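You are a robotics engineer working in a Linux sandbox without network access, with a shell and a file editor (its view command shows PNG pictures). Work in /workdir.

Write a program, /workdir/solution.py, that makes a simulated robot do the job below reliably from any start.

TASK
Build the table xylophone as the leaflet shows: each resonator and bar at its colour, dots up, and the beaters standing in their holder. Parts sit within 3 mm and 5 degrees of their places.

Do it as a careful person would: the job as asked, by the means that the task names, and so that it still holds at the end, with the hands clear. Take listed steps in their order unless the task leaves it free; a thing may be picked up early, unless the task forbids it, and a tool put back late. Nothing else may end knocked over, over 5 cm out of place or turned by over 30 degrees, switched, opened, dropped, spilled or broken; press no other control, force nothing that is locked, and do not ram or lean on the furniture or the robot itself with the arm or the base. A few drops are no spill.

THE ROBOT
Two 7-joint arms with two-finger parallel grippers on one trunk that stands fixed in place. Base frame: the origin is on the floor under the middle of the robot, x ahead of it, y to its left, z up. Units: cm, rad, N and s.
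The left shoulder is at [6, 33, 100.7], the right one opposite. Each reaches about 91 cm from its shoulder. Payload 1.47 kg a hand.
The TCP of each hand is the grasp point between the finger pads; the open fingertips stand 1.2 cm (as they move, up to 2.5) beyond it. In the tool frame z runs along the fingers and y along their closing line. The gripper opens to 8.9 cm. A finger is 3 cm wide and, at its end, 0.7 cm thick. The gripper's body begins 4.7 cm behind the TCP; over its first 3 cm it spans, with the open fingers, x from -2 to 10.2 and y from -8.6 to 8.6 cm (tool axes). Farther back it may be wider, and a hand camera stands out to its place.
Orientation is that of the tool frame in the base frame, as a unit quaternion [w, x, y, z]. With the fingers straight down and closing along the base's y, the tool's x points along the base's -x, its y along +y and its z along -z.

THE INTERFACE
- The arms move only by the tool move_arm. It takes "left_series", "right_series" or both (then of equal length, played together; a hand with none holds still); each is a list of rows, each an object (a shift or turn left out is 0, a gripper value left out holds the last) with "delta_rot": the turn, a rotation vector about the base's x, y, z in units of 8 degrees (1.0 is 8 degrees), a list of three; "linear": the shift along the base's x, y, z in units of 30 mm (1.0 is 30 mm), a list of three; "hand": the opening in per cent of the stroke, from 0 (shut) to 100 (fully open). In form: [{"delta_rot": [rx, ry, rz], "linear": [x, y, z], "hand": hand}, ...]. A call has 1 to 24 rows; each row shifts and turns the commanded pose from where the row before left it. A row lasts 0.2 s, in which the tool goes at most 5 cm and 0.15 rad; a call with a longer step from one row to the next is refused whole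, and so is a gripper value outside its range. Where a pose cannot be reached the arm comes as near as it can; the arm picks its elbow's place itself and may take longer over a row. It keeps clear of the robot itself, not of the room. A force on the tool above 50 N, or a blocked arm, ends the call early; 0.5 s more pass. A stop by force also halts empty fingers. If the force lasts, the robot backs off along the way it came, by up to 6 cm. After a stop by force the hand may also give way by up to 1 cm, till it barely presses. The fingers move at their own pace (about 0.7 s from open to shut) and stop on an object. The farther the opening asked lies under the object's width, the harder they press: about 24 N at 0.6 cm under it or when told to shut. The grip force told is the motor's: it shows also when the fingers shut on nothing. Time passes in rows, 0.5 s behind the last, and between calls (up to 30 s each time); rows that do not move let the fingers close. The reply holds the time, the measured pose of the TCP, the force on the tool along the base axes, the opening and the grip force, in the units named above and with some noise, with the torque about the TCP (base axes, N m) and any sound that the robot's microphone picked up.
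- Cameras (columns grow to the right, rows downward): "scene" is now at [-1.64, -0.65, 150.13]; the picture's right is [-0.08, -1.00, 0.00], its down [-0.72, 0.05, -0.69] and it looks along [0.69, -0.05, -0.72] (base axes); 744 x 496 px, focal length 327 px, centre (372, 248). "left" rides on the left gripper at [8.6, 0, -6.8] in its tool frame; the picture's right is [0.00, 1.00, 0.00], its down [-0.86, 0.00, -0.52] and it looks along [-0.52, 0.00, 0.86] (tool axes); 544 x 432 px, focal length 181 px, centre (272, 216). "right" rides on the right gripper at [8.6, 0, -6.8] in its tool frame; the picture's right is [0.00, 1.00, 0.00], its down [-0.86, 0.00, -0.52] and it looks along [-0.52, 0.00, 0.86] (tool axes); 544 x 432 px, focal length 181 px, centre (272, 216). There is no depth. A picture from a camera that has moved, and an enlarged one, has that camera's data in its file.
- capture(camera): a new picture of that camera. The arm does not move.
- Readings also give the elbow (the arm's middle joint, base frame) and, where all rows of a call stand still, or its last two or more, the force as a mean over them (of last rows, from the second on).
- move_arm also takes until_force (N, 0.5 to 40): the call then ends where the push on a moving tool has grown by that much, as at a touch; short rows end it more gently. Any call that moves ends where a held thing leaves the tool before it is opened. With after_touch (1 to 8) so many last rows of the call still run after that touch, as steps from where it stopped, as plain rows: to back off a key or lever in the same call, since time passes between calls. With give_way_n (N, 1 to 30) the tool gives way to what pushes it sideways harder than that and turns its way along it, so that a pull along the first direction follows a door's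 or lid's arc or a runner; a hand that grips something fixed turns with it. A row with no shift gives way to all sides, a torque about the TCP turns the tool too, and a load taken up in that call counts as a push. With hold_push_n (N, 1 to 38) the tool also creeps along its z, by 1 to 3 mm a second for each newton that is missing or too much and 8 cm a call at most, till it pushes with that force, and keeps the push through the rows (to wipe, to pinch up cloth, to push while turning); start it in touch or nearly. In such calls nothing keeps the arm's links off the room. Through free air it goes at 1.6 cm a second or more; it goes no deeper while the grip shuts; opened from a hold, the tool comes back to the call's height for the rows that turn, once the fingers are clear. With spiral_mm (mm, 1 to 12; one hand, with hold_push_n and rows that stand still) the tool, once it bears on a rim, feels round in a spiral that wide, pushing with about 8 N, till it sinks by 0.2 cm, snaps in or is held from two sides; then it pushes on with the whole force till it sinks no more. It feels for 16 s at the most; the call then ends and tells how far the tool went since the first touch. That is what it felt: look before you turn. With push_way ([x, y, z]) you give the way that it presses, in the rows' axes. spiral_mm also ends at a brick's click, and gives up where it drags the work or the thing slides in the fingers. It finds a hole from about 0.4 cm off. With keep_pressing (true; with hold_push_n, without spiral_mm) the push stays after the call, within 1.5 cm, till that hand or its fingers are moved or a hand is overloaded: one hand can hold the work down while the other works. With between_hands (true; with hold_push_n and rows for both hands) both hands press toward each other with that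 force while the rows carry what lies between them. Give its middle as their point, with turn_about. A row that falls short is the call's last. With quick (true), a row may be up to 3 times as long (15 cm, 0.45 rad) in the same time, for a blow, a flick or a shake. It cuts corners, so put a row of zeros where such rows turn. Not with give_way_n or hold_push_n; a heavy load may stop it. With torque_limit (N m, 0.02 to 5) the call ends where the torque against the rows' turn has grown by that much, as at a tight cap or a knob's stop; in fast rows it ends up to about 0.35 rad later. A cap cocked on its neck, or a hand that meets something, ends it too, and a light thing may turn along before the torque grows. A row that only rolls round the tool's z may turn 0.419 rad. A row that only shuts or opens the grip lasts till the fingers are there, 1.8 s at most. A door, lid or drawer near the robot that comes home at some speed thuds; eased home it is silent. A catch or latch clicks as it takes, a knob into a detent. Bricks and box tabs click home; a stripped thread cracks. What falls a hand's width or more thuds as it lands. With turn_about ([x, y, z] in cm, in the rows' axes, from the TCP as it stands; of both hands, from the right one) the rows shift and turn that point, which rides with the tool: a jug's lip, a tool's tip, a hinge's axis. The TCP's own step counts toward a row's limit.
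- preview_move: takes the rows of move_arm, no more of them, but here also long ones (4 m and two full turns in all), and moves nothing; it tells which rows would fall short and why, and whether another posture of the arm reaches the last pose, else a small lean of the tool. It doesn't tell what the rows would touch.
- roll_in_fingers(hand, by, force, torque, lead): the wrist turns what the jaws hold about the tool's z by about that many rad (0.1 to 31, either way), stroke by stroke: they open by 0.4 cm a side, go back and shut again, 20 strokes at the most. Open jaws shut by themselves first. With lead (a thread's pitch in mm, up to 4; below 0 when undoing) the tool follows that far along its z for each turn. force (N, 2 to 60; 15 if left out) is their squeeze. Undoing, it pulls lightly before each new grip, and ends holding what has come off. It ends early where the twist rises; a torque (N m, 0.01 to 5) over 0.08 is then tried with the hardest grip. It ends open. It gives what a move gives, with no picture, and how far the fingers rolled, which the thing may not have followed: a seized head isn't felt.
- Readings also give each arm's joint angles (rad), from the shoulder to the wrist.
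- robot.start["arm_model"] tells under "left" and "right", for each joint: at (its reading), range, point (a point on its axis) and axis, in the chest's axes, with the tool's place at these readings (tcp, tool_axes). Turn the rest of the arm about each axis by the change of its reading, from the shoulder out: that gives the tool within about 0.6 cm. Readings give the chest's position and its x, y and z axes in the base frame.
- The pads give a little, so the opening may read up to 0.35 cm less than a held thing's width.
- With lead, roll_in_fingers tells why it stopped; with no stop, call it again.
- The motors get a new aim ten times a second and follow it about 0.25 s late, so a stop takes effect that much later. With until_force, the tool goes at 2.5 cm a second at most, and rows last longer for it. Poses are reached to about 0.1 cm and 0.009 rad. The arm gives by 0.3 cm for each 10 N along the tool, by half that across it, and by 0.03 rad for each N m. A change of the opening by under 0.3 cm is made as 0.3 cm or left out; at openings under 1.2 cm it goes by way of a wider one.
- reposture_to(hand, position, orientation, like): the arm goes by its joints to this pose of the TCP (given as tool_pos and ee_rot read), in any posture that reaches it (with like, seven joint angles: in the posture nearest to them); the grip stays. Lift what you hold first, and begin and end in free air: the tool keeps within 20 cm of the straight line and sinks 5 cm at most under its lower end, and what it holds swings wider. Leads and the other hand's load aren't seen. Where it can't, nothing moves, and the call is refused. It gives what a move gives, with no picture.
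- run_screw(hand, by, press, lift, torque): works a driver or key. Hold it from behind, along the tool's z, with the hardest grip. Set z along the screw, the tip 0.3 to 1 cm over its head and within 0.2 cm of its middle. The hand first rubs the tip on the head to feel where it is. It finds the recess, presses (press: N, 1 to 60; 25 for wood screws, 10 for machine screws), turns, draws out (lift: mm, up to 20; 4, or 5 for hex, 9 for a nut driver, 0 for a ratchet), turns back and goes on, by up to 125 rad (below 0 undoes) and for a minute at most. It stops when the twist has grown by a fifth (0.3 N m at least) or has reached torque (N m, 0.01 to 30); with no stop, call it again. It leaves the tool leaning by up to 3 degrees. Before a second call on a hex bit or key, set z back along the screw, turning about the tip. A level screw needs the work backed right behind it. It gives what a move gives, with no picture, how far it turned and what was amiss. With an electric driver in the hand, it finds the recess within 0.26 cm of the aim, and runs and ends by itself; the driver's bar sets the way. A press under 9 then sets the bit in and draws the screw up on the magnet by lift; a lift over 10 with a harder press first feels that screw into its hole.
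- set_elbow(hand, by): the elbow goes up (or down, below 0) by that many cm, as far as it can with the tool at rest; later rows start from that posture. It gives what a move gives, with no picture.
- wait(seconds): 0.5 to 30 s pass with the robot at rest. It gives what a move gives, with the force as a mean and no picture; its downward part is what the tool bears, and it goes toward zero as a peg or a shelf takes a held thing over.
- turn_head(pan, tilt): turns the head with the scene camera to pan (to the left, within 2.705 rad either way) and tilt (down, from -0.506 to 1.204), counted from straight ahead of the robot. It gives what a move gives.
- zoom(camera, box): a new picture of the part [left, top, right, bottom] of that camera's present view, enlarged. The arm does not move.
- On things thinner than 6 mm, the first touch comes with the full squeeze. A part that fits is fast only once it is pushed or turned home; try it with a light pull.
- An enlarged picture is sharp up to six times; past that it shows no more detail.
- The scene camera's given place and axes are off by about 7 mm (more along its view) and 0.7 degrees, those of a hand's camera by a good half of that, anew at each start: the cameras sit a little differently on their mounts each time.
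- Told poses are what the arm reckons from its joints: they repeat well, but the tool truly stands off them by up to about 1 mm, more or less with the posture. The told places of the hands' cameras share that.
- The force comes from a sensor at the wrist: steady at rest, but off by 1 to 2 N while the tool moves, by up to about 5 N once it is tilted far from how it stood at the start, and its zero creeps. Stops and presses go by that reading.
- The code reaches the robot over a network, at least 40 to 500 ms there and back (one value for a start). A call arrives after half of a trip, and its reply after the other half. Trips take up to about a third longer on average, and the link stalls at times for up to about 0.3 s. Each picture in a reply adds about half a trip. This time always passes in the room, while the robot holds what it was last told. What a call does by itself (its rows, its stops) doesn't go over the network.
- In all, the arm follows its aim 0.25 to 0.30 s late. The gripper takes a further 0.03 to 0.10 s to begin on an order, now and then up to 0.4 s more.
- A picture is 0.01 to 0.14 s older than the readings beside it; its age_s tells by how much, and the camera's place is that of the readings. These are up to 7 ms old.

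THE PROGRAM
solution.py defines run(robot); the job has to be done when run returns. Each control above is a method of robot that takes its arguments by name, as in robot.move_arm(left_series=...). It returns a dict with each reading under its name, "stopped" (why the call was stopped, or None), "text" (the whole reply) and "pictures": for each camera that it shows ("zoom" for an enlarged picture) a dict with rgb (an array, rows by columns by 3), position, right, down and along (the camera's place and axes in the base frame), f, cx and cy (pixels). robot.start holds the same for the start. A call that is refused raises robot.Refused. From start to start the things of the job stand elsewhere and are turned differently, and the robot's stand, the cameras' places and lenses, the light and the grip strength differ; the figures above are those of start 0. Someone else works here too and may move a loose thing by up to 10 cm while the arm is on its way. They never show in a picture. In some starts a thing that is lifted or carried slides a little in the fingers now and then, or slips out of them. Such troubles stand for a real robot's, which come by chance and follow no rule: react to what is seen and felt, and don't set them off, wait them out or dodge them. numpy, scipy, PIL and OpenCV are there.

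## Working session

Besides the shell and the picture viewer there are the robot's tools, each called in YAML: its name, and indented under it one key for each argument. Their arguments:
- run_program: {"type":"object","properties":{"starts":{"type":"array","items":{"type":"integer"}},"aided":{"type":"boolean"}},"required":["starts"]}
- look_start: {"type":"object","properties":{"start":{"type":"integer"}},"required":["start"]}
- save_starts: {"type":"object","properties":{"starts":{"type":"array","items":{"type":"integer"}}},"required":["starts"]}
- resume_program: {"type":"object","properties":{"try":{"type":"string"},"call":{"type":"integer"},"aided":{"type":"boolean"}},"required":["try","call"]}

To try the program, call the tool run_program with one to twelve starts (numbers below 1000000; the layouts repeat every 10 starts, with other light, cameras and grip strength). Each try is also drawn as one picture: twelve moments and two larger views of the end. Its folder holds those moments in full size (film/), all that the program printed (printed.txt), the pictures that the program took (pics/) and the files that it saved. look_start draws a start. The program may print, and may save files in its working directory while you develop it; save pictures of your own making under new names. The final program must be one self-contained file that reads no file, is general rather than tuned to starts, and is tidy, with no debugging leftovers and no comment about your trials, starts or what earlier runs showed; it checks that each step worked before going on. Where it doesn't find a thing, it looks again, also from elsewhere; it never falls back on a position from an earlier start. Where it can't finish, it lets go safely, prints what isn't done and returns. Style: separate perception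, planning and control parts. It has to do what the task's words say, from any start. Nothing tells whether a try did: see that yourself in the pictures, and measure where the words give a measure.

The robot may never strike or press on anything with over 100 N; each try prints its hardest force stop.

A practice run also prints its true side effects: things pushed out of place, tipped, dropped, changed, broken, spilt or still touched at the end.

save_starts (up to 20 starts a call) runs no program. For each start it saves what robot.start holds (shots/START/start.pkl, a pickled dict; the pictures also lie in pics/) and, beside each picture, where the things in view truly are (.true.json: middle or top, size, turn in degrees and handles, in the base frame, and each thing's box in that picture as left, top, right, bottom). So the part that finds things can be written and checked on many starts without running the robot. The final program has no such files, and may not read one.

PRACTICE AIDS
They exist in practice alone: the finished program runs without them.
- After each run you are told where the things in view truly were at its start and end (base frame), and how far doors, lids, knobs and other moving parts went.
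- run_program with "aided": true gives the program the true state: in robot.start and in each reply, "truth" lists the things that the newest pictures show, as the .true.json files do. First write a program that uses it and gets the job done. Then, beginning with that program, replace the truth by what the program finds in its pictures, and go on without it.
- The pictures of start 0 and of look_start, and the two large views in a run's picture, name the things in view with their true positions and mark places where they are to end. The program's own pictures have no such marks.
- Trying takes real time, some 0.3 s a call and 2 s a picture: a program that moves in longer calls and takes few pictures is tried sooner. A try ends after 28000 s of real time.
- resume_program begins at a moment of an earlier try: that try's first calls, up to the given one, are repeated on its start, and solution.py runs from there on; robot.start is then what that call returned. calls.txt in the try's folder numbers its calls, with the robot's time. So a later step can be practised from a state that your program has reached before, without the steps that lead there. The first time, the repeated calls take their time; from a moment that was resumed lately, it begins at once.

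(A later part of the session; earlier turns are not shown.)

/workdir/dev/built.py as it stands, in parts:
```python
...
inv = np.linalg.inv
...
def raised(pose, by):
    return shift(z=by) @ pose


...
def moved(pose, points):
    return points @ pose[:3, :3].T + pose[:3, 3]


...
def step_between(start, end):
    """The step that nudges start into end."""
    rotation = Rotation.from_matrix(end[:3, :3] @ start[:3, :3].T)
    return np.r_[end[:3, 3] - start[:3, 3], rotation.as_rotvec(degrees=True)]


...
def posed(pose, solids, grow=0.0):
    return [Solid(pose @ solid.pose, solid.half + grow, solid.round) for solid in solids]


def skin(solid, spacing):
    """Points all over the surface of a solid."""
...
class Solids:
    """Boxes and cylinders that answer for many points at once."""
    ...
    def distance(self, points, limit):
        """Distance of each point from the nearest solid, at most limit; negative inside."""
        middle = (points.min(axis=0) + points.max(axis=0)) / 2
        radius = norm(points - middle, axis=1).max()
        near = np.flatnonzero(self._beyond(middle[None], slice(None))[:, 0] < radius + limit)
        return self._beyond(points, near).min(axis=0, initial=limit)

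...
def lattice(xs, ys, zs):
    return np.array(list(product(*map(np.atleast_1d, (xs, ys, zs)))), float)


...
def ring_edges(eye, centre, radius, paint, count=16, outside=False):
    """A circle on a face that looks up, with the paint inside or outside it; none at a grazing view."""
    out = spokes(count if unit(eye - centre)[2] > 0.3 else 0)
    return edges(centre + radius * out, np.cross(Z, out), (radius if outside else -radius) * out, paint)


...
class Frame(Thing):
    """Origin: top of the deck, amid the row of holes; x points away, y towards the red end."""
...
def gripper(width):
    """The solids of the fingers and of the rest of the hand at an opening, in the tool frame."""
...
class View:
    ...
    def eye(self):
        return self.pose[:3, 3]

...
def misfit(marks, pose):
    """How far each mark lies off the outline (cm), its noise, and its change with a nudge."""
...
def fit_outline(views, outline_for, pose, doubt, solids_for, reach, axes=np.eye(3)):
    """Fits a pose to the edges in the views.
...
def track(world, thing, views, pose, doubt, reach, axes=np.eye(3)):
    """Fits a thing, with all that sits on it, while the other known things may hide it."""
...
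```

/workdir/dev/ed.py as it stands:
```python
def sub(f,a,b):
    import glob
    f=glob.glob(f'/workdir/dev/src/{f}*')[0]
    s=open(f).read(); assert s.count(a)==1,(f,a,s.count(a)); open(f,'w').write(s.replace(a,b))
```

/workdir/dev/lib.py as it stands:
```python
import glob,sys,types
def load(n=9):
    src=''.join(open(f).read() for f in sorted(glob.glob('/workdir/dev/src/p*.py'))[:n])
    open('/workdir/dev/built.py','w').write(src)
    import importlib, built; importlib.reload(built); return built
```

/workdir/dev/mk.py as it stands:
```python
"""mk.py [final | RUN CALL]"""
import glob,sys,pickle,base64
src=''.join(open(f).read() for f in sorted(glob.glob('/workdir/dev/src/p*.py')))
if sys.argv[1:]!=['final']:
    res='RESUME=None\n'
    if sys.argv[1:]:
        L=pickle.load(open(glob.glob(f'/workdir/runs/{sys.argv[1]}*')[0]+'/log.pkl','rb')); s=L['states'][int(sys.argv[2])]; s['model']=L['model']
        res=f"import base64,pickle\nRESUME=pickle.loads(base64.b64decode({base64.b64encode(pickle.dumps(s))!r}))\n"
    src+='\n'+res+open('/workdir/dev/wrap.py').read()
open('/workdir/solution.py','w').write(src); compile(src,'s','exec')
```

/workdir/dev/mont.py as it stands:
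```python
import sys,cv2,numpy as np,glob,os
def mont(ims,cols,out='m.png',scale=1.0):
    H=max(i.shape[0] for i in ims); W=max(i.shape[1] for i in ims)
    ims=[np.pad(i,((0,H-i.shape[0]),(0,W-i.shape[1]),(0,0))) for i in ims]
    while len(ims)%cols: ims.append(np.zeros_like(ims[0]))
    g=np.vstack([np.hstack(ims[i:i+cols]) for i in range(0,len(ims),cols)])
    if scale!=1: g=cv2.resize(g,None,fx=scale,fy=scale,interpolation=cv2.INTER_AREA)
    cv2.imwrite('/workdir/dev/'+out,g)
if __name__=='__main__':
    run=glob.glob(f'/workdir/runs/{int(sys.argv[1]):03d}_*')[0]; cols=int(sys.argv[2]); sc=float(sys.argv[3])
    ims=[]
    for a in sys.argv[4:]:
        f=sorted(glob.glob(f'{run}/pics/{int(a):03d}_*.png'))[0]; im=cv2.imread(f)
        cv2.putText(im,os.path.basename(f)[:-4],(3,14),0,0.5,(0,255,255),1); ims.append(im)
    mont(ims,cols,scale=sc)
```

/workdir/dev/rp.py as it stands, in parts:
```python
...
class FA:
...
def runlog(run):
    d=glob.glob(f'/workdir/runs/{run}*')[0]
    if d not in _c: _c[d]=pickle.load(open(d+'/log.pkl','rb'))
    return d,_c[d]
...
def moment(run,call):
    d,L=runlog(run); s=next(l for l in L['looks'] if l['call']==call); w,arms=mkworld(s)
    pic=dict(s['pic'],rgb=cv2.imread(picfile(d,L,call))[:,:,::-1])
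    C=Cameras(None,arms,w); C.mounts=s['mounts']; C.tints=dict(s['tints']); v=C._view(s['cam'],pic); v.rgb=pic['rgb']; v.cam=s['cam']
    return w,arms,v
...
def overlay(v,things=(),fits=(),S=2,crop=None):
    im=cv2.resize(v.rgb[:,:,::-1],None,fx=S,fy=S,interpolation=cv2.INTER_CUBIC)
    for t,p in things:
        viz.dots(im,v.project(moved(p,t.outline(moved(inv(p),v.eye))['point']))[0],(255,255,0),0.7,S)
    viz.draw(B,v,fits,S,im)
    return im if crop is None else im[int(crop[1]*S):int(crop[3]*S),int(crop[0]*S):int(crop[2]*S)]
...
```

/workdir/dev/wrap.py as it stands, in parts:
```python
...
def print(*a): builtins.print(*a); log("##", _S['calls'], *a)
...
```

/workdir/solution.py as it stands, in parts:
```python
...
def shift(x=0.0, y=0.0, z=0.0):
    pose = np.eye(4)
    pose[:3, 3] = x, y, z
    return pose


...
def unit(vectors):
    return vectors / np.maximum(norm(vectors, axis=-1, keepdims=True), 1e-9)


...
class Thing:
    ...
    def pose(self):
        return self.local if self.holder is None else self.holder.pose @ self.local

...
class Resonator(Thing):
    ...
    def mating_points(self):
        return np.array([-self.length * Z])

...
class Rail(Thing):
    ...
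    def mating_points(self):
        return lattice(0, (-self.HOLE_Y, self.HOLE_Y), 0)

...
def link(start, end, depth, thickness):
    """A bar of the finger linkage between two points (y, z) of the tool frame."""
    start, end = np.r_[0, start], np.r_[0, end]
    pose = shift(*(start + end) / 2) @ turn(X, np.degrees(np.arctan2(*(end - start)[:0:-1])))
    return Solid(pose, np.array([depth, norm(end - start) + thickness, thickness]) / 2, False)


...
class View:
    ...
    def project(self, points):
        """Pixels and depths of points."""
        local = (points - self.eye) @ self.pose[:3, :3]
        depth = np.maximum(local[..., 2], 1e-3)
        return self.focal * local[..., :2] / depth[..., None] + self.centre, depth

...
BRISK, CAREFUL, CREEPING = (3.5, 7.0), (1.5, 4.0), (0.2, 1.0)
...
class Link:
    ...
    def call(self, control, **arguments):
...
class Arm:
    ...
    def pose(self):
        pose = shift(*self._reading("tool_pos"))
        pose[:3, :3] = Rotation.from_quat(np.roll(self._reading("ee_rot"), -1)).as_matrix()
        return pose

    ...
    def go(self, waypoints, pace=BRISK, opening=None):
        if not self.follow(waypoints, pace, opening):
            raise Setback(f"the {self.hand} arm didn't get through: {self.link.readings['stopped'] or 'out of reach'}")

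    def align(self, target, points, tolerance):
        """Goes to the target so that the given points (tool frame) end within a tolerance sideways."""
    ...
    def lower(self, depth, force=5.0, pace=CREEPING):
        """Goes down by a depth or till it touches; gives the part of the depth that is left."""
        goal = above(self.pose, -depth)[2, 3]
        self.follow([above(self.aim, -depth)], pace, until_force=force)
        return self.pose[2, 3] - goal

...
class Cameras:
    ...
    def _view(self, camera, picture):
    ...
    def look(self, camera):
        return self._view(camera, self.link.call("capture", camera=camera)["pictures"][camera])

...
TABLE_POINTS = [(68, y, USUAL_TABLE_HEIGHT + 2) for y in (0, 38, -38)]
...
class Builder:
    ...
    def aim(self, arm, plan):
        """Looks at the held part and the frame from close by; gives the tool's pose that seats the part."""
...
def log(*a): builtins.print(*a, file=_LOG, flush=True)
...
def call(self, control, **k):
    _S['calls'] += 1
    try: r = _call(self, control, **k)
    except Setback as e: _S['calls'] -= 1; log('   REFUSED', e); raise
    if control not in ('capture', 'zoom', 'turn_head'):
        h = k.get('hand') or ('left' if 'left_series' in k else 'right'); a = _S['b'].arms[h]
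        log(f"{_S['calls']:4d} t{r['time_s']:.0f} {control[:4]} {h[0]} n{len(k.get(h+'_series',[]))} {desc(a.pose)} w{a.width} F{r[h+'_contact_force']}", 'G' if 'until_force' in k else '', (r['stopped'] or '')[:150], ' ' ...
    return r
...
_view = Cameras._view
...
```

```bash
cd /workdir/dev; sed -n 912,1062p /workdir/runs/018_start24/out.txt | cut -c1-125 | grep -v "look left" | grep -v follow_held | awk 'NR%1==0' | grep -E "follow_frame|G |73[01] |72[0-9] " | head -70; python3 rp.py 018_start24 2 0.9 - 582 742 583 743
```

```text
       follow_frame frame [ 0.14  0.02  0.16 -0.34  0.26 -0.1 ] s0.72 n376
       follow_frame frame [-0.02 -0.02  0.2  -0.24  0.27  0.05] s0.71 n326
 646 t995 move l n24 [ 77.4  -17.77  96.55] az-31.6 p55.5 r-0.5 w0.76 F[0.8, -0.5, 1.0] G stopped in row 8 (left hand): the f
       follow_frame frame [ 0.03  0.02  0.16 -0.35  0.24 -0.08] s0.71 n387
       follow_frame frame [ 0.    0.01  0.19 -0.22  0.25  0.04] s0.75 n347
 654 t1002 move l n24 [ 77.35 -18.02  96.53] az-31.4 p55.9 r-0.0 w0.76 F[0.3, -0.6, 0.8] G stopped in row 8 (left hand): the 
       follow_frame frame [-0.03  0.    0.14 -0.36  0.27  0.11] s0.70 n377
       follow_frame frame [ 0.03 -0.02  0.21 -0.17  0.29 -0.24] s0.73 n340
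 664 t1012 move l n24 [ 77.4  -17.63  96.5 ] az-31.8 p55.3 r-0.4 w0.76 F[0.4, -0.1, 1.0] G stopped in row 8 (left hand): the 
       follow_frame frame [-0.05  0.02  0.18 -0.26  0.3   0.15] s0.69 n375
       follow_frame frame [ 0.02 -0.03  0.22 -0.21  0.35 -0.04] s0.74 n335
 671 t1018 move l n24 [ 77.05 -17.8   96.49] az-31.7 p56.2 r-0.2 w0.76 F[0.4, -0.4, 0.9] G stopped in row 9 (left hand): the 
       follow_frame frame [ 0.03  0.    0.16 -0.26  0.24  0.04] s0.73 n392
       follow_frame frame [ 0.02  0.02  0.22 -0.24  0.29 -0.08] s0.74 n347
 679 t1025 move l n24 [ 77.68 -17.91  96.51] az-31.4 p54.9 r0.2 w0.76 F[0.8, -0.6, 1.2] G stopped in row 10 (left hand): the 
       follow_frame frame [-0.11 -0.01  0.23 -0.18  0.41  0.07] s0.67 n357
       follow_frame frame [ 0.05 -0.01  0.2  -0.19  0.28 -0.01] s0.75 n340
 686 t1032 move l n24 [ 77.21 -17.87  96.48] az-31.4 p55.7 r-0.4 w0.76 F[0.6, -0.4, 1.0] G stopped in row 9 (left hand): the 
       follow_frame frame [-0.   -0.02  0.17 -0.37  0.25  0.05] s0.74 n394
       follow_frame frame [-0.01  0.02  0.17 -0.35  0.27  0.05] s0.71 n327
 695 t1040 move l n24 [ 77.31 -17.68  96.48] az-31.6 p55.7 r-0.4 w0.76 F[0.4, -0.1, 1.1] G stopped in row 9 (left hand): the 
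       follow_frame frame [ 0.02  0.02  0.21 -0.27  0.26 -0.09] s0.71 n387
       follow_frame frame [ 0.05 -0.02  0.23 -0.25  0.23 -0.02] s0.74 n347
 703 t1048 move l n24 [ 77.53 -17.78  96.46] az-30.9 p56.3 r0.1 w0.76 F[0.7, -0.6, 1.0] G stopped in row 9 (left hand): the f
       follow_frame frame [-0.06  0.    0.25 -0.3   0.29 -0.01] s0.72 n381
       follow_frame frame [-0.01 -0.03  0.16 -0.27  0.26 -0.03] s0.75 n341
 711 t1056 move l n24 [ 77.19 -18.05  96.47] az-30.9 p55.9 r-0.5 w0.76 F[0.5, -0.5, 1.0] G stopped in row 9 (left hand): the 
       follow_frame frame [-0.    0.02  0.16 -0.37  0.28  0.09] s0.72 n375
       follow_frame frame [ 0.03  0.02  0.17 -0.27  0.21 -0.  ] s0.77 n357
 719 t1063 move l n24 [ 77.46 -17.57  96.44] az-31.4 p56.2 r-0.2 w0.76 F[0.7, -0.5, 1.0] G stopped in row 9 (left hand): the 
 721 t1064 move l n2 [ 77.46 -17.55  97.59] az-31.2 p55.4 r-0.0 w0.76 F[0.3, -0.2, -0.2]   
       follow_frame frame [ 0.02 -0.01  0.16 -0.26  0.22 -0.03] s0.72 n392
 723 t1066 move l n3 [ 77.3  -19.76  99.21] az-31.0 p55.6 r-0.1 w0.76 F[0.2, -0.2, -0.1]   
       follow_frame frame [-0.   -0.03  0.2  -0.23  0.27 -0.07] s0.73 n332
 725 t1067 move l n3 [ 77.06 -17.68  97.32] az-31.0 p56.1 r-0.3 w0.76 F[0.1, -0.3, 0.1]   
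 726 t1068 move l n2 [ 77.1  -17.78  97.33] az-31.0 p56.1 r-0.3 w0.76 F[0.1, -0.2, 0.0]   
 727 t1071 move l n24 [ 77.16 -17.77  96.42] az-31.1 p56.3 r-0.3 w0.76 F[0.7, -0.6, 1.2] G stopped in row 10 (left hand): the
 729 t1072 move l n2 [ 77.1  -17.72  97.57] az-31.0 p56.1 r-0.2 w0.76 F[0.2, -0.3, -0.1]   
 730 t1073 move l n4 [ 77.14 -17.7  101.66] az-30.9 p56.2 r-0.3 w0.76 F[0.3, -0.1, 0.2]   
 731 t1079 move l n24 [ 66.97  16.33 101.58] az-74.4 p30.0 r0.1 w0.76 F[0.3, -0.1, -0.1]   
```

```bash
cd /workdir/dev; python3 rp.py 018_start24 2 1.6 180,0,560,260 583 742; cat /workdir/runs/018_start24/calls.txt | sed -n 728,734p | cut -c1-300
```

```text
728 1070.8 s capture
729 1071.8 s move_arm
730 1073.4 s move_arm
731 1079.0 s move_arm
732 1081.3 s move_arm
733 1081.4 s capture
734 1082.5 s move_arm
```

View /workdir/dev/m.png

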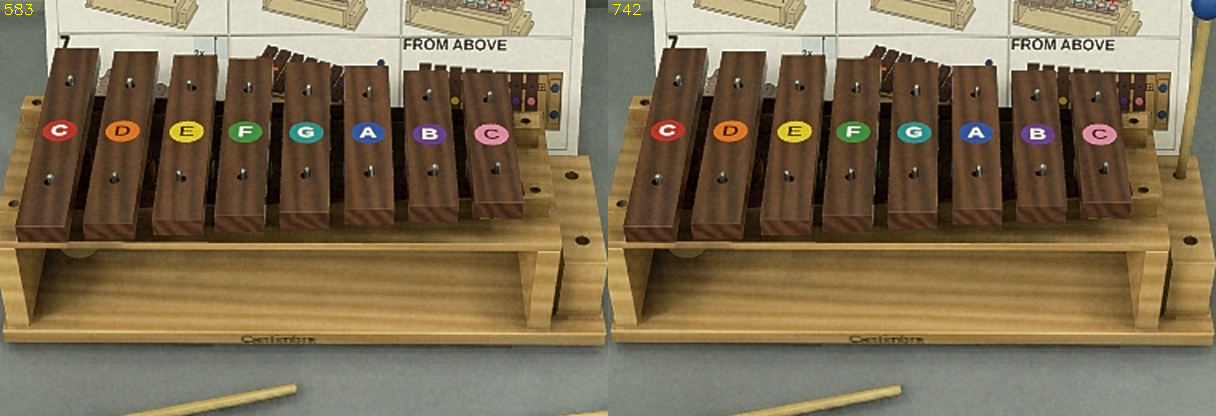

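```bash
cd /workdir/dev; python3 rp.py 018_start24 3 0.9 - 747 749 758; ls /workdir/runs/018_start24/film; python3 - <<'E'
import cv2,glob
f=sorted(glob.glob('/workdir/runs/018_start24/film/*'))
m=cv2.imread('/workdir/dev/m.png')
ims=[cv2.imread(p) for p in f[-3:]]
print([i.shape for i in ims],f[-3:])
E
```

```text
00_0s.png
01_30s.png
02_80s.png
03_122s.png
04_195s.png
05_278s.png
06_428s.png
07_593s.png
08_733s.png
09_859s.png
10_1057s.png
11_1196s.png
[(400, 640, 3), (400, 640, 3), (400, 640, 3)] ['/workdir/runs/018_start24/film/09_859s.png', '/workdir/runs/018_start24/film/10_1057s.png', '/workdir/runs/018_start24/film/11_1196s.png']
```

View /workdir/dev/m.png

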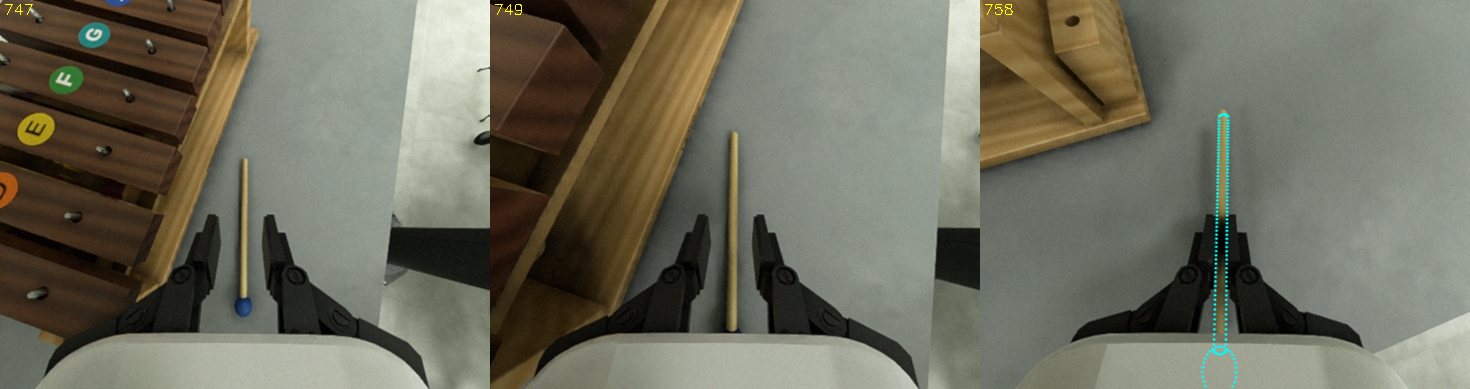

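```bash
cd /workdir/dev; cat > t22.py <<'E'
from rp import *
for c in (621,623,733,747,749):
    w,a,v=moment('018_start24',c); arm=a['left']
    for dz in (0,-1.3,-2.65) if c in (623,749) else (0,-2,-4) if c in(621,747) else (0,-1.7,2):
        P=raised(arm.pose,dz); out=[]
        for b in w.bars[:2]:
            S=Solids(posed(b.pose,b.solids)); f,r=gripper(3.2)
            out.append(np.array([S.distance(moved(P,skin(s,0.5)),9).min() for s in r]))
        print(c,dz,out[0])
    print(moved(inv(arm.pose),moved(w.bars[0].pose,lattice(-10,(-1.6,1.6),(0,-1.4)))))
E
python3 t22.py
```

```text
621 0 [8.37 9.   8.61 3.3  3.67 3.84 4.25 7.31 9.   9.   8.85]
621 -2 [8.21 9.   8.52 2.03 2.   3.6  2.87 5.67 8.83 9.   7.4 ]
621 -4 [8.26 9.   8.49 1.05 1.27 3.81 1.91 4.11 8.44 9.   6.24]
[[ 2.82 -6.2   0.51]
 [ 2.13 -6.18  1.73]
 [ 0.16 -7.16 -0.99]
 [-0.53 -7.14  0.22]]
623 0 [8.99 9.   8.55 1.48 1.94 4.76 1.95 2.59 8.45 9.   5.27]
623 -1.3 [9.   9.   8.54 2.44 2.64 5.21 2.18 2.21 8.61 8.19 5.  ]
623 -2.65 [9.   9.   8.61 3.47 3.36 5.68 2.42 2.2  8.97 7.37 4.94]
[[ 6.03 -6.34 -5.15]
 [ 5.34 -6.32 -3.93]
 [ 3.38 -7.3  -6.65]
 [ 2.68 -7.28 -5.43]]
733 0 [9.   9.   8.86 2.01 2.38 5.24 2.36 2.65 8.69 8.81 5.44]
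733 -1.7 [9.   9.   8.88 3.29 3.27 5.83 2.65 2.51 9.   7.74 5.25]
733 2 [8.84 9.   8.89 1.27 1.52 4.56 2.21 3.65 8.64 9.   6.12]
[[ 6.26 -6.66 -5.61]
 [ 5.56 -6.65 -4.39]
 [ 3.62 -7.64 -7.12]
 [ 2.92 -7.64 -5.91]]
747 0 [8.44 9.   8.76 2.45 2.55 3.67 3.02 5.44 7.72 9.   9.  ]
747 -2 [8.37 9.   8.48 1.04 1.05 3.6  2.36 4.18 6.97 9.   7.55]
747 -4 [8.41 9.   8.21 0.4  0.52 3.75 1.72 3.15 6.74 9.   6.29]
[[-0.74 -6.8  -1.22]
 [-1.67 -6.82 -0.18]
 [-3.01 -7.76 -3.26]
 [-3.94 -7.79 -2.22]]
749 0 [9.   9.   8.33 1.07 1.37 4.43 1.8  2.46 7.1  7.76 5.57]
749 -1.3 [9.   9.   8.35 2.11 1.99 4.91 1.92 2.09 7.46 7.01 5.47]
749 -2.65 [9.   9.   8.45 3.23 2.65 5.49 2.25 2.08 8.03 6.35 5.45]
[[ 3.75 -6.88 -6.02]
 [ 2.81 -6.91 -4.98]
 [ 1.48 -7.85 -8.07]
 [ 0.55 -7.87 -7.02]]
```

```bash
cd /workdir/dev; OMP_NUM_THREADS=1 python3 t21.py 018_start21 018_start23 018_start24 018_start26 018_start27 | cut -c5-
```

```text
start21 474 miss [-0.16 -0.02  0.06] slope 1.25 n 40 slide [ 0.01 -0.17 -0.44]
start21 482 IN   [-0.11 -0.03 -4.84] slope 1.23 n 40 slide [ 0.02 -0.2  -0.7 ]
start21 527 miss [ 0.09  0.12 -0.01] slope 1.58 n 40 slide [-0.03  0.05  0.55]
start21 535 miss [0.38 0.19 0.07] slope 1.51 n 40 slide [-0.02  0.05  0.22]
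start21 544 miss [0.32 0.19 0.08] slope 1.52 n 40 slide [-0.01  0.06 -0.01]
start21 569 IN   [ 0.11  0.01 -4.92] slope 1.51 n 40 slide [ 0.01 -0.11 -0.58]
start23 497 miss [0.03 0.02 0.03] slope 1.23 n 40 slide [-0.   -0.01 -0.25]
start23 507 miss [-0.19 -0.04  0.03] slope 1.21 n 40 slide [ 0.02 -0.02 -0.85]
start23 514 miss [-0.06  0.15  0.  ] slope 1.20 n 40 slide [ 0.03 -0.04 -0.95]
start23 625 miss [-0.28  0.    0.02] slope 0.99 n 40 slide [-0.    0.   -0.13]
start23 633 miss [-0.1   0.02  0.01] slope 0.96 n 40 slide [ 0.   -0.03 -0.3 ]
start23 641 miss [-0.   -0.14  0.01] slope 0.97 n 40 slide [ 0.01 -0.01 -0.44]
start23 748 miss [-0.29  0.04  0.06] slope 0.98 n 40 slide [-0.01  0.03  0.03]
start23 755 miss [-0.47  0.12  0.07] slope 0.98 n 40 slide [ 0.01  0.02 -0.34]
start23 763 miss [-0.25  0.04  0.02] slope 0.95 n 40 slide [ 0.   -0.01 -0.4 ]
start23 874 miss [-0.15 -0.04 -0.05] slope 1.66 n 40 slide [-0.02 -0.09  0.48]
start23 885 miss [-0.17 -0.05 -0.02] slope 1.63 n 40 slide [-0.02 -0.05  0.26]
start23 892 miss [-0.04  0.05 -0.06] slope 1.64 n 40 slide [-0.01 -0.09  0.2 ]
start23 1011 miss [-0.27  0.06  0.07] slope 0.83 n 40 slide [-0.02  0.02  0.27]
start23 1019 miss [-0.23 -0.01  0.07] slope 0.83 n 37 slide [-0.    0.01  0.11]
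start23 1027 miss [-0.41  0.09  0.08] slope 0.81 n 39 slide [ 0.    0.   -0.16]
start23 1140 miss [-0.18  0.03  0.02] slope 0.89 n 40 slide [-0.03 -0.01  0.36]
start23 1148 miss [-0.46 -0.03  0.02] slope 0.87 n 38 slide [-0.02 -0.03  0.07]
start23 1156 miss [-0.27 -0.11 -0.01] slope 0.86 n 40 slide [-0.01 -0.04 -0.19]
start23 1263 miss [-0.3  -0.01  0.01] slope 1.17 n 40 slide [-0.01 -0.11 -0.24]
start23 1271 miss [-0.35 -0.05  0.04] slope 1.17 n 40 slide [ 0.01 -0.07 -0.53]
start23 1280 miss [-0.57 -0.    0.06] slope 1.13 n 40 slide [ 0.02 -0.07 -0.71]
start23 1390 miss [-0.12 -0.01  0.08] slope 1.27 n 40 slide [-0.03 -0.07  0.19]
start23 1399 IN   [-0.17 -0.11 -4.84] slope 1.26 n 40 slide [-0.02 -0.05 -0.1 ]
start23 1443 miss [-0.16  0.02  0.11] slope 1.35 n 40 slide [-0.03  0.08  0.71]
start23 1452 miss [-0.15 -0.12  0.1 ] slope 1.34 n 40 slide [-0.02  0.07  0.56]
start23 1459 miss [-0.15  0.01  0.01] slope 1.34 n 40 slide [-0.01  0.01  0.24]
start23 1567 IN   [-0.4  -0.04 -4.62] slope 0.96 n 40 slide [-0.02  0.    0.35]
start24 478 miss [-0.01  0.19 -0.12] slope 1.31 n 40 slide [ 0.   -0.14 -0.3 ]
start24 486 miss [ 0.1   0.16 -0.14] slope 1.27 n 40 slide [ 0.   -0.14 -0.41]
start24 494 miss [-0.04 -0.05 -0.21] slope 1.27 n 40 slide [ 0.   -0.21 -0.52]
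start24 604 miss [-0.27  0.13 -0.24] slope 1.03 n 40 slide [ 0.02 -0.24 -0.84]
start24 612 IN   [ 0.26 -0.12 -3.41] slope 1.02 n 40 slide [ 0.03 -0.14 -1.22]
start24 638 miss [ 0.06 -0.1   0.09] slope 0.79 n 15 slide [-0.01  0.01  0.17]
start24 646 miss [-0.45 -0.01  0.08] slope 0.77 n 23 slide [-0.01  0.01  0.17]
start24 654 miss [-0.3  -0.13  0.06] slope 0.78 n 23 slide [-0.    0.    0.01]
start24 783 miss [-0.3   0.01  0.05] slope 1.59 n 40 slide [-0.01  0.05  0.2 ]
start24 790 miss [-0.01  0.04  0.  ] slope 1.59 n 40 slide [-0.    0.02 -0.05]
start24 798 IN   [ 0.17 -0.09 -5.03] slope 1.59 n 40 slide [-0.   -0.05 -0.13]
start26 509 miss [-0.27  0.07  0.02] slope 0.80 n 40 slide [-0.03  0.01  0.56]
start26 518 miss [-0.18  0.08  0.02] slope 0.79 n 40 slide [-0.03  0.01  0.25]
start26 526 miss [-0.33  0.17  0.01] slope 0.79 n 40 slide [-0.02 -0.02 -0.09]
start26 634 miss [-0.08  0.09 -0.01] slope 1.18 n 40 slide [-0.01  0.12  0.42]
start26 642 IN   [-0.   -0.08 -4.92] slope 1.18 n 40 slide [-0.01  0.06  0.02]
start26 688 IN   [-0.29  0.06 -4.74] slope 1.17 n 40 slide [-0.02  0.    0.17]
start27 437 miss [-0.41  0.01 -0.1 ] slope 0.88 n 40 slide [-0.04 -0.22  0.36]
start27 445 miss [-0.05 -0.   -0.06] slope 0.87 n 40 slide [-0.02 -0.17 -0.02]
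start27 453 IN   [ 0.31 -0.27 -5.14] slope 0.87 n 40 slide [-0.02 -0.26 -0.17]
```

```bash
cd /workdir/dev; cp -r src src_v2; python3 - <<'E'
from ed import sub
sub('p5','''    def scene(self, points, magnify=3.0, pan=0.0, tilt=0.8):
        """Enlarged views of the scene camera, one about each point."""
        self.link.call("turn_head", pan=pan, tilt=tilt)
        whole, views = self.look("scene"), []
        size = whole.size / magnify
        for pixel in whole.project(np.array(points, float))[0]:
            corner = np.clip(pixel - size / 2, 0, whole.size - size)
            reply = self.link.call("zoom", camera="scene", box=np.r_[corner, corner + size].tolist())
            views.append(self._view("scene", reply["pictures"]["zoom"]))
        return views
''','''    def close_up(self, camera, whole, point, magnify=3.0):
        """An enlarged view about a point of the camera's whole view."""
        size = whole.size / magnify
        corner = np.clip(whole.project(np.array(point, float))[0] - size / 2, 0, whole.size - size)
        reply = self.link.call("zoom", camera=camera, box=np.r_[corner, corner + size].tolist())
        return self._view(camera, reply["pictures"]["zoom"])

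    def scene(self, points, pan=0.0, tilt=0.8):
        """Enlarged views of the scene camera, one about each point."""
        self.link.call("turn_head", pan=pan, tilt=tilt)
        whole = self.look("scene")
        return [self.close_up("scene", whole, point) for point in points]
''')
sub('p6','self.cameras.scene(TABLE_POINTS[:1], 3.0, pan, tilt)','self.cameras.scene(TABLE_POINTS[:1], pan, tilt)')
sub('p6','self.cameras.scene(TABLE_POINTS, 3.0, pan, tilt)','self.cameras.scene(TABLE_POINTS, pan, tilt)')
E
python3 mk.py 018_start23 477
cat >> /workdir/solution.py <<'E'

def insert(self, arm, plan):
    world, part = self.world, plan.part
    seated = self.aim(arm, plan)
    hover = raised(seated, part.entry + 0.45); fw = unit(hover[:3,2]*(1,1,0))
    def both():
        v = self.cameras.look(arm.hand); self.cameras.close_up(arm.hand, v, moved(part.pose, part.mating_points())[0], 4.0)
    both()
    for d in (0.1, 0.2, 0.3, 0.4, 0.5, 0.6, 0.0, -0.1):
        arm.align(shift(*fw*d) @ hover, moved(part.local, part.mating_points()), 0.04)
        both()
        left = arm.lower(1.3, 3.0, (0.1, 1.0)); log('LEFT', d, left)
        both()
        arm.go([raised(arm.aim, hover[2, 3] - arm.pose[2, 3])], CAREFUL)
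    raise SystemExit
Builder.insert = insert
Builder.put_back = lambda *a: None
_run2 = _run
def _run(robot):
    try: _run2(robot)
    except SystemExit: pass
E
```

```text
(no output)
```

resume_program:
  try: "018_start23"
  call: 477

```text
start 23: the program ran to its end; ended at 953 s after 100 calls; force stops 0; side effects: xylo tube red on the floor; xylo tube orange on the floor; xylo beater2 is still touched; picture: runs/019_start23/film.png
truly, at the start (base frame, cm): xylophone frame middle [78.9, -0.9, 79.4], turned -85.0 degrees; pin rail middle [56.2, 0.0, 76.0], turned -89.0 degrees; pin rail middle [60.4, -0.1, 76.0], turned -88.0 degrees; red resonator middle [57.8, -32.7, 78.1], turned 76.0 degrees; red dot bar middle [73.1, 26.6, 74.7], turned -94.0 degrees; orange resonator middle [67.0, 33.3, 77.6], turned 94.0 degrees; orange dot bar middle [77.5, -38.9, 74.7], turned -91.0 degrees; yellow resonator middle [60.1, -48.3, 77.2], turned 114.0 degrees; yellow dot bar middle [72.7, 38.3, 74.7], turned -90.0 degrees; green resonator middle [53.2, 36.8, 77.1], turned 102.0 degrees; green dot bar middle [75.0, -26.4, 74.7], turned -86.0 degrees; teal resonator middle [61.2, -26.3, 76.7], turned 101.0 degrees; teal dot bar middle [75.9, -45.0, 74.7], turned -96.0 degrees; blue resonator middle [57.7, 42.7, 76.4], turned 73.0 degrees; blue dot bar middle [83.5, 33.0, 74.7], turned -89.0 degrees; purple resonator middle [61.8, -39.7, 76.2], turned 61.0 degrees
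truly, at the end (base frame, cm): xylophone frame middle [78.9, -0.9, 79.4], turned -85.0 degrees; pin rail middle [74.1, 0.6, 85.4], turned -82.0 degrees; pin rail middle [83.5, 1.4, 85.4], turned -88.0 degrees; red resonator middle [29.3, -68.8, 1.6], turned -145.0 degrees; red dot bar middle [77.6, 15.7, 86.2], turned -85.0 degrees; orange resonator middle [51.1, 121.5, 1.6], turned -27.0 degrees; orange dot bar middle [77.9, 11.6, 86.2], turned -85.0 degrees; yellow resonator middle [78.1, 7.3, 81.6], turned 166.0 degrees; yellow dot bar middle [78.3, 7.3, 86.2], turned -85.0 degrees; green resonator middle [78.6, 3.1, 81.7], turned 71.0 degrees; green dot bar middle [78.6, 3.1, 86.2], turned -84.0 degrees; teal resonator middle [79.1, -1.1, 82.1], turned 126.0 degrees; teal dot bar middle [75.9, -41.8, 74.7], turned -93.0 degrees; blue resonator middle [79.2, -5.2, 82.4], turned 35.0 degrees; blue dot bar middle [79.3, -5.2, 86.2], turned -85.0 degrees; purple resonator middle [79.7, -9.4, 82.6], turned 101.0 degrees
```

```bash
cd /workdir/dev; cut -c1-130 /workdir/runs/019_start23/out.txt | grep -v "look " | grep -E "LEFT| G |follow"; grep -n "look" /workdir/runs/019_start23/out.txt | awk '{print $2}' | tr '\n' ' '
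```

```text
       follow_loose beater 2 [ 0.16 -0.12 -0.02 -0.02  0.    0.02] s0.86 n83
       follow_loose beater 2 [-0.03 -0.04 -0.   -0.01 -0.   -0.05] s0.96 n87
 485 t849 move r n12 [ 65.35 -11.67  77.44] az86.8 p42.2 r-0.2 w3.2 F[-0.2, 0.1, 0.7] G  
 486 t851 move r n11 [ 65.36 -11.66  76.88] az86.8 p42.2 r-0.2 w3.2 F[-0.3, -0.1, 1.5] G stopped in row 9 (right hand): the force 
       follow_held beater 2 [ 0.    0.13  0.    0.06 -0.65  0.  ] s1.00 n66
       follow_frame frame [-0.04 -0.1   0.14 -0.51  0.25 -0.15] s0.67 n265
       follow_held beater 2 [-0.03  0.11 -0.11 -0.32  0.22  0.  ] s0.99 n81
       follow_frame frame [-0.21 -0.14  0.17 -0.32  0.31  0.95] s0.61 n212
 501 t873 move r n15 [ 82.2  -20.05  92.32] az12.3 p45.8 r-0.4 w0.76 F[0.1, 0.1, 1.2] G stopped in row 13 (right hand): the force 
LEFT 0.1 0.5499999999999972
 513 t886 move r n15 [ 82.41 -20.13  92.31] az13.0 p45.4 r0.3 w0.76 F[0.1, 0.1, 1.1] G stopped in row 14 (right hand): the force o
LEFT 0.2 0.5300000000000011
 520 t893 move r n15 [ 82.43 -19.93  92.32] az12.5 p45.3 r-0.2 w0.76 F[0.2, 0.0, 1.3] G stopped in row 14 (right hand): the force 
LEFT 0.3 0.44999999999998863
 532 t906 move r n15 [ 82.47 -19.89  91.83] az12.3 p45.8 r-0.4 w0.76 F[0.1, -0.2, 0.6] G  
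LEFT 0.4 0.04999999999999716
 540 t914 move r n15 [ 82.59 -19.98  91.87] az12.3 p45.7 r-0.4 w0.76 F[-0.1, 0.0, 0.5] G  
LEFT 0.5 0.07000000000000739
 552 t928 move r n15 [ 82.66 -19.92  91.9 ] az12.3 p45.7 r-0.4 w0.76 F[-0.2, -0.3, 0.7] G  
LEFT 0.6 0.04000000000000625
 562 t938 move r n15 [ 82.03 -20.08  92.35] az12.5 p45.8 r-0.3 w0.76 F[0.2, -0.1, 1.5] G stopped in row 14 (right hand): the force
LEFT 0.0 0.4299999999999926
 574 t951 move r n15 [ 82.11 -20.16  92.34] az13.0 p45.4 r0.3 w0.76 F[0.1, -0.1, 1.2] G stopped in row 13 (right hand): the force 
LEFT -0.1 0.5700000000000074
481 483 492 494 495 496 499 500 502 503 511 512 514 515 518 519 521 522 530 531 533 534 538 539 541 542 550 551 553 554 560 561 563 564 572 573 575 576 
```

```bash
cd /workdir/dev; python3 rp.py 019_start23 4 0.66 - 495 496 500 503 519 522 531 534 539 542 551 554
```

```text
(no output)
```

View /workdir/dev/m.png

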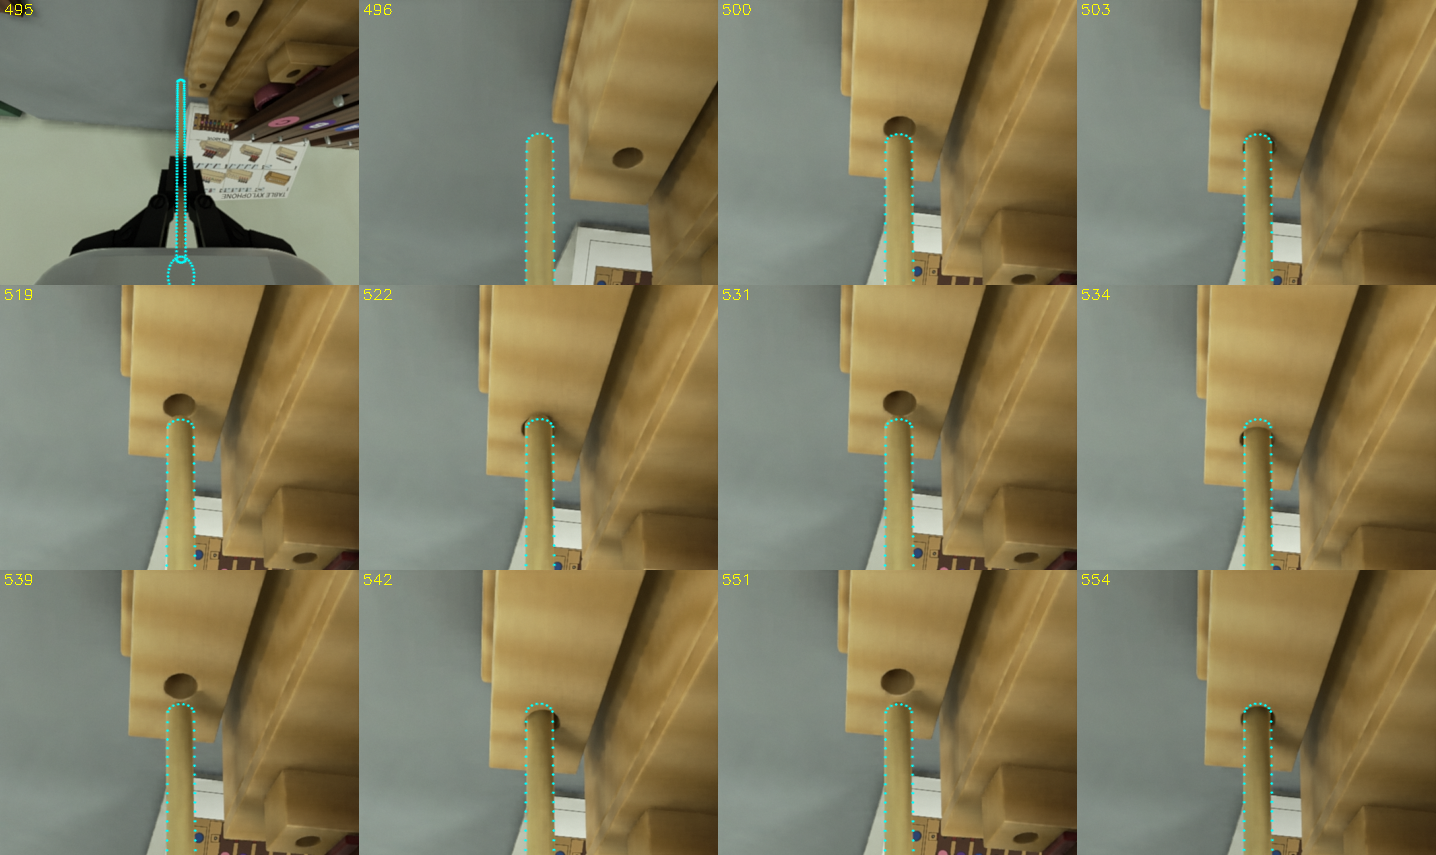

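```bash
cd /workdir/dev; cat > t23.py <<'E'
from rp import *
run='019_start23'
def hole(w,v,side,z=None,r=0.5):
    c=w.frame.HOLDER_HOLE*(side,1,1)
    at=moved(w.frame.pose,c); ray=unit(at-v.eye); z=w.table_height+Frame.HEIGHT+c[2]
    g=shift(*(at+ray*(z-at[2])/ray[2]))
    return fit_outline([v],lambda eye:ring_edges(eye,np.zeros(3),r,'dark',40),g,(.5,.5,1e-3,1e-3,1e-3,1e-3),lambda p,v:[],0.4)
d,L=runlog(run); looks={l['call']:l for l in L['looks']}
w,a,v=moment(run,492); g=w.beaters[1].local; ims=[]
print('table',w.table_height)
for c,res in ((495,'look'),(499,'miss'),(511,'miss'),(518,'miss'),(530,'in'),(538,'in'),(550,'in'),(560,'miss'),(572,'miss')):
    w,a,v=moment(run,c); _,_,z=moment(run,c+1); p=w.beaters[1]; arm=a['right']; G=arm.pose@g
    f1=track(w,p,[v],G,p.held_doubt,0.4,G[:3,:3]); f2=track(w,p,[v,z],G,p.held_doubt,0.4,G[:3,:3])
    h1=hole(w,v,1); h2=hole(w,z,1); e,n,_=misfit(h2.marks[0],h2.pose)
    fw=unit(arm.pose[:3,2]*(1,1,0)); A=np.array([fw,np.cross(Z,fw),Z])
    a2=FA(looks[c+3]['read'],'right') if c!=495 else arm
    t1,t2=(moved(a2.pose@inv(arm.pose)@f.pose,p.mating_points())[0] for f in (f1,f2))
    print(c,res,'whole',A@(t1-h1.pose[:3,3]),'zoom',A@(t2-h2.pose[:3,3]),'hole',h1.pose[:3,3],h2.pose[:3,3],'r',round(0.5+e.mean(),3),h2.count,'slide',step_between(np.eye(4),inv(G)@f2.pose)[:5], f2.count-f1.count)
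    ims.append(overlay(z,[],[f2._replace(marks=f2.marks[1:]),h2],S=2,crop=(222,150,352,280)))
    if c in (495,530): ims.append(overlay(z,[],[],S=2,crop=(222,150,352,280)))
mont(ims,6)
E
python3 t23.py
```

```text
table 74.14998387089143
495 look whole [-1.36 -2.96  0.66] zoom [-1.42 -2.95  0.7 ] hole [ 84.29 -19.54  80.59] [ 84.3  -19.54  80.59] r 0.495 39 slide [ 0.01 -0.12 -0.06  0.29 -0.45] 37
499 miss whole [-0.02 -0.04 -0.16] zoom [ 0.   -0.03 -0.15] hole [ 84.32 -19.49  80.59] [ 84.29 -19.53  80.59] r 0.498 24 slide [-0.01 -0.11 -0.19  0.19 -0.11] 20
511 miss whole [ 0.08 -0.04 -0.18] zoom [ 0.04 -0.04 -0.15] hole [ 84.31 -19.5   80.59] [ 84.29 -19.52  80.59] r 0.495 27 slide [-0.01 -0.15 -0.17  0.35 -0.25] 22
518 miss whole [ 0.03  0.05 -0.2 ] zoom [ 0.03  0.06 -0.19] hole [ 84.28 -19.53  80.59] [ 84.28 -19.55  80.59] r 0.5 26 slide [-0.   -0.14 -0.22  0.34 -0.48] 21
530 in whole [ 0.2   0.06 -0.66] zoom [ 0.18  0.05 -0.65] hole [ 84.28 -19.54  80.59] [ 84.28 -19.55  80.59] r 0.501 28 slide [ 0.   -0.13 -0.2   0.36 -0.47] 23
538 in whole [ 0.25 -0.1  -0.63] zoom [ 0.26 -0.09 -0.63] hole [ 84.31 -19.52  80.59] [ 84.3  -19.54  80.59] r 0.5 35 slide [-0.   -0.12 -0.22  0.39 -0.36] 20
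550 in whole [ 0.63 -0.03 -0.39] zoom [ 0.53 -0.03 -0.39] hole [ 84.32 -19.52  80.59] [ 84.3  -19.54  80.59] r 0.5 30 slide [-0.02 -0.12 -0.    0.34  0.15] 25
560 miss whole [-0.29 -0.06 -0.12] zoom [-0.27 -0.03 -0.12] hole [ 84.32 -19.49  80.59] [ 84.29 -19.53  80.59] r 0.502 22 slide [-0.   -0.13 -0.19  0.35 -0.38] 21
572 miss whole [-0.27  0.   -0.15] zoom [-0.28 -0.   -0.13] hole [ 84.31 -19.52  80.59] [ 84.3  -19.54  80.59] r 0.502 17 slide [-0.01 -0.15 -0.17  0.38 -0.3 ] 23
```

View /workdir/dev/m.png

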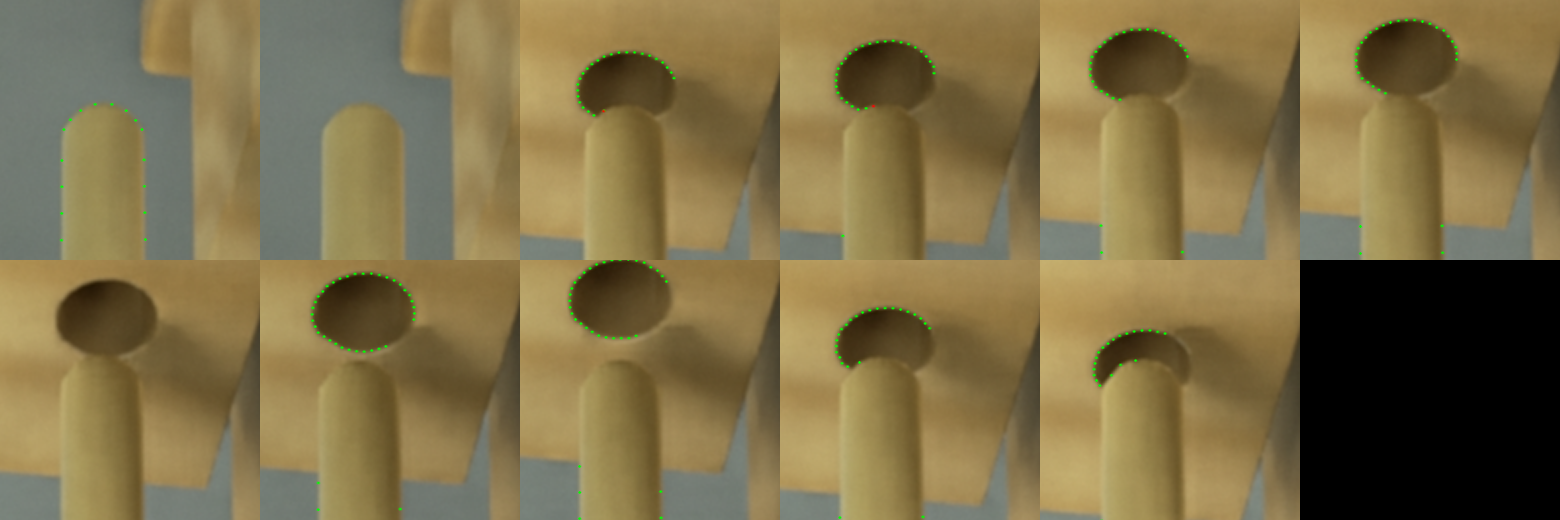

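```bash
cd /workdir/dev; cat >> t23.py <<'E'
w,a,v=moment(run,495); _,_,z=moment(run,496); p=w.beaters[1]; arm=a['right']; G=arm.pose@g
loc=inv(arm.pose)@track(w,p,[v,z],G,p.held_doubt,0.4,G[:3,:3]).pose; H=hole(w,z,1).pose[:3,3]; ims=[]
for c,res in ((499,'miss'),(511,'miss'),(518,'miss'),(530,'in'),(538,'in'),(550,'in'),(560,'miss'),(572,'miss')):
    P0=FA(looks[c]['read'],'right').pose; P1=FA(looks[c+3]['read'],'right').pose
    print(c,res,*[A@(moved(P@loc,p.mating_points())[0]-H) for P in (P0,P1)])
    _,_,z=moment(run,c+4); ims.append(overlay(z,[],[],S=3,crop=(222,170,322,270)))
    _,_,z=moment(run,c+1); ims.append(overlay(z,[(p,P0@loc)],[],S=3,crop=(222,170,322,270)))
mont(ims[::2]+ims[1::2],4)
E
python3 t23.py | tail -8
```

```text
499 miss [-0.22 -0.02  0.73] [-0.13 -0.04 -0.01]
511 miss [-0.06 -0.01  0.73] [-0.03 -0.03 -0.04]
518 miss [-0.01  0.03  0.82] [ 0.02  0.06 -0.03]
530 in [ 0.16 -0.03  0.74] [ 0.17  0.05 -0.5 ]
538 in [0.24 0.   0.76] [ 0.24 -0.06 -0.47]
550 in [0.35 0.03 0.82] [ 0.32 -0.01 -0.44]
560 miss [-0.33 -0.01  0.88] [-0.3  -0.01  0.02]
572 miss [-0.44  0.02  0.72] [-0.33  0.01 -0.01]
```

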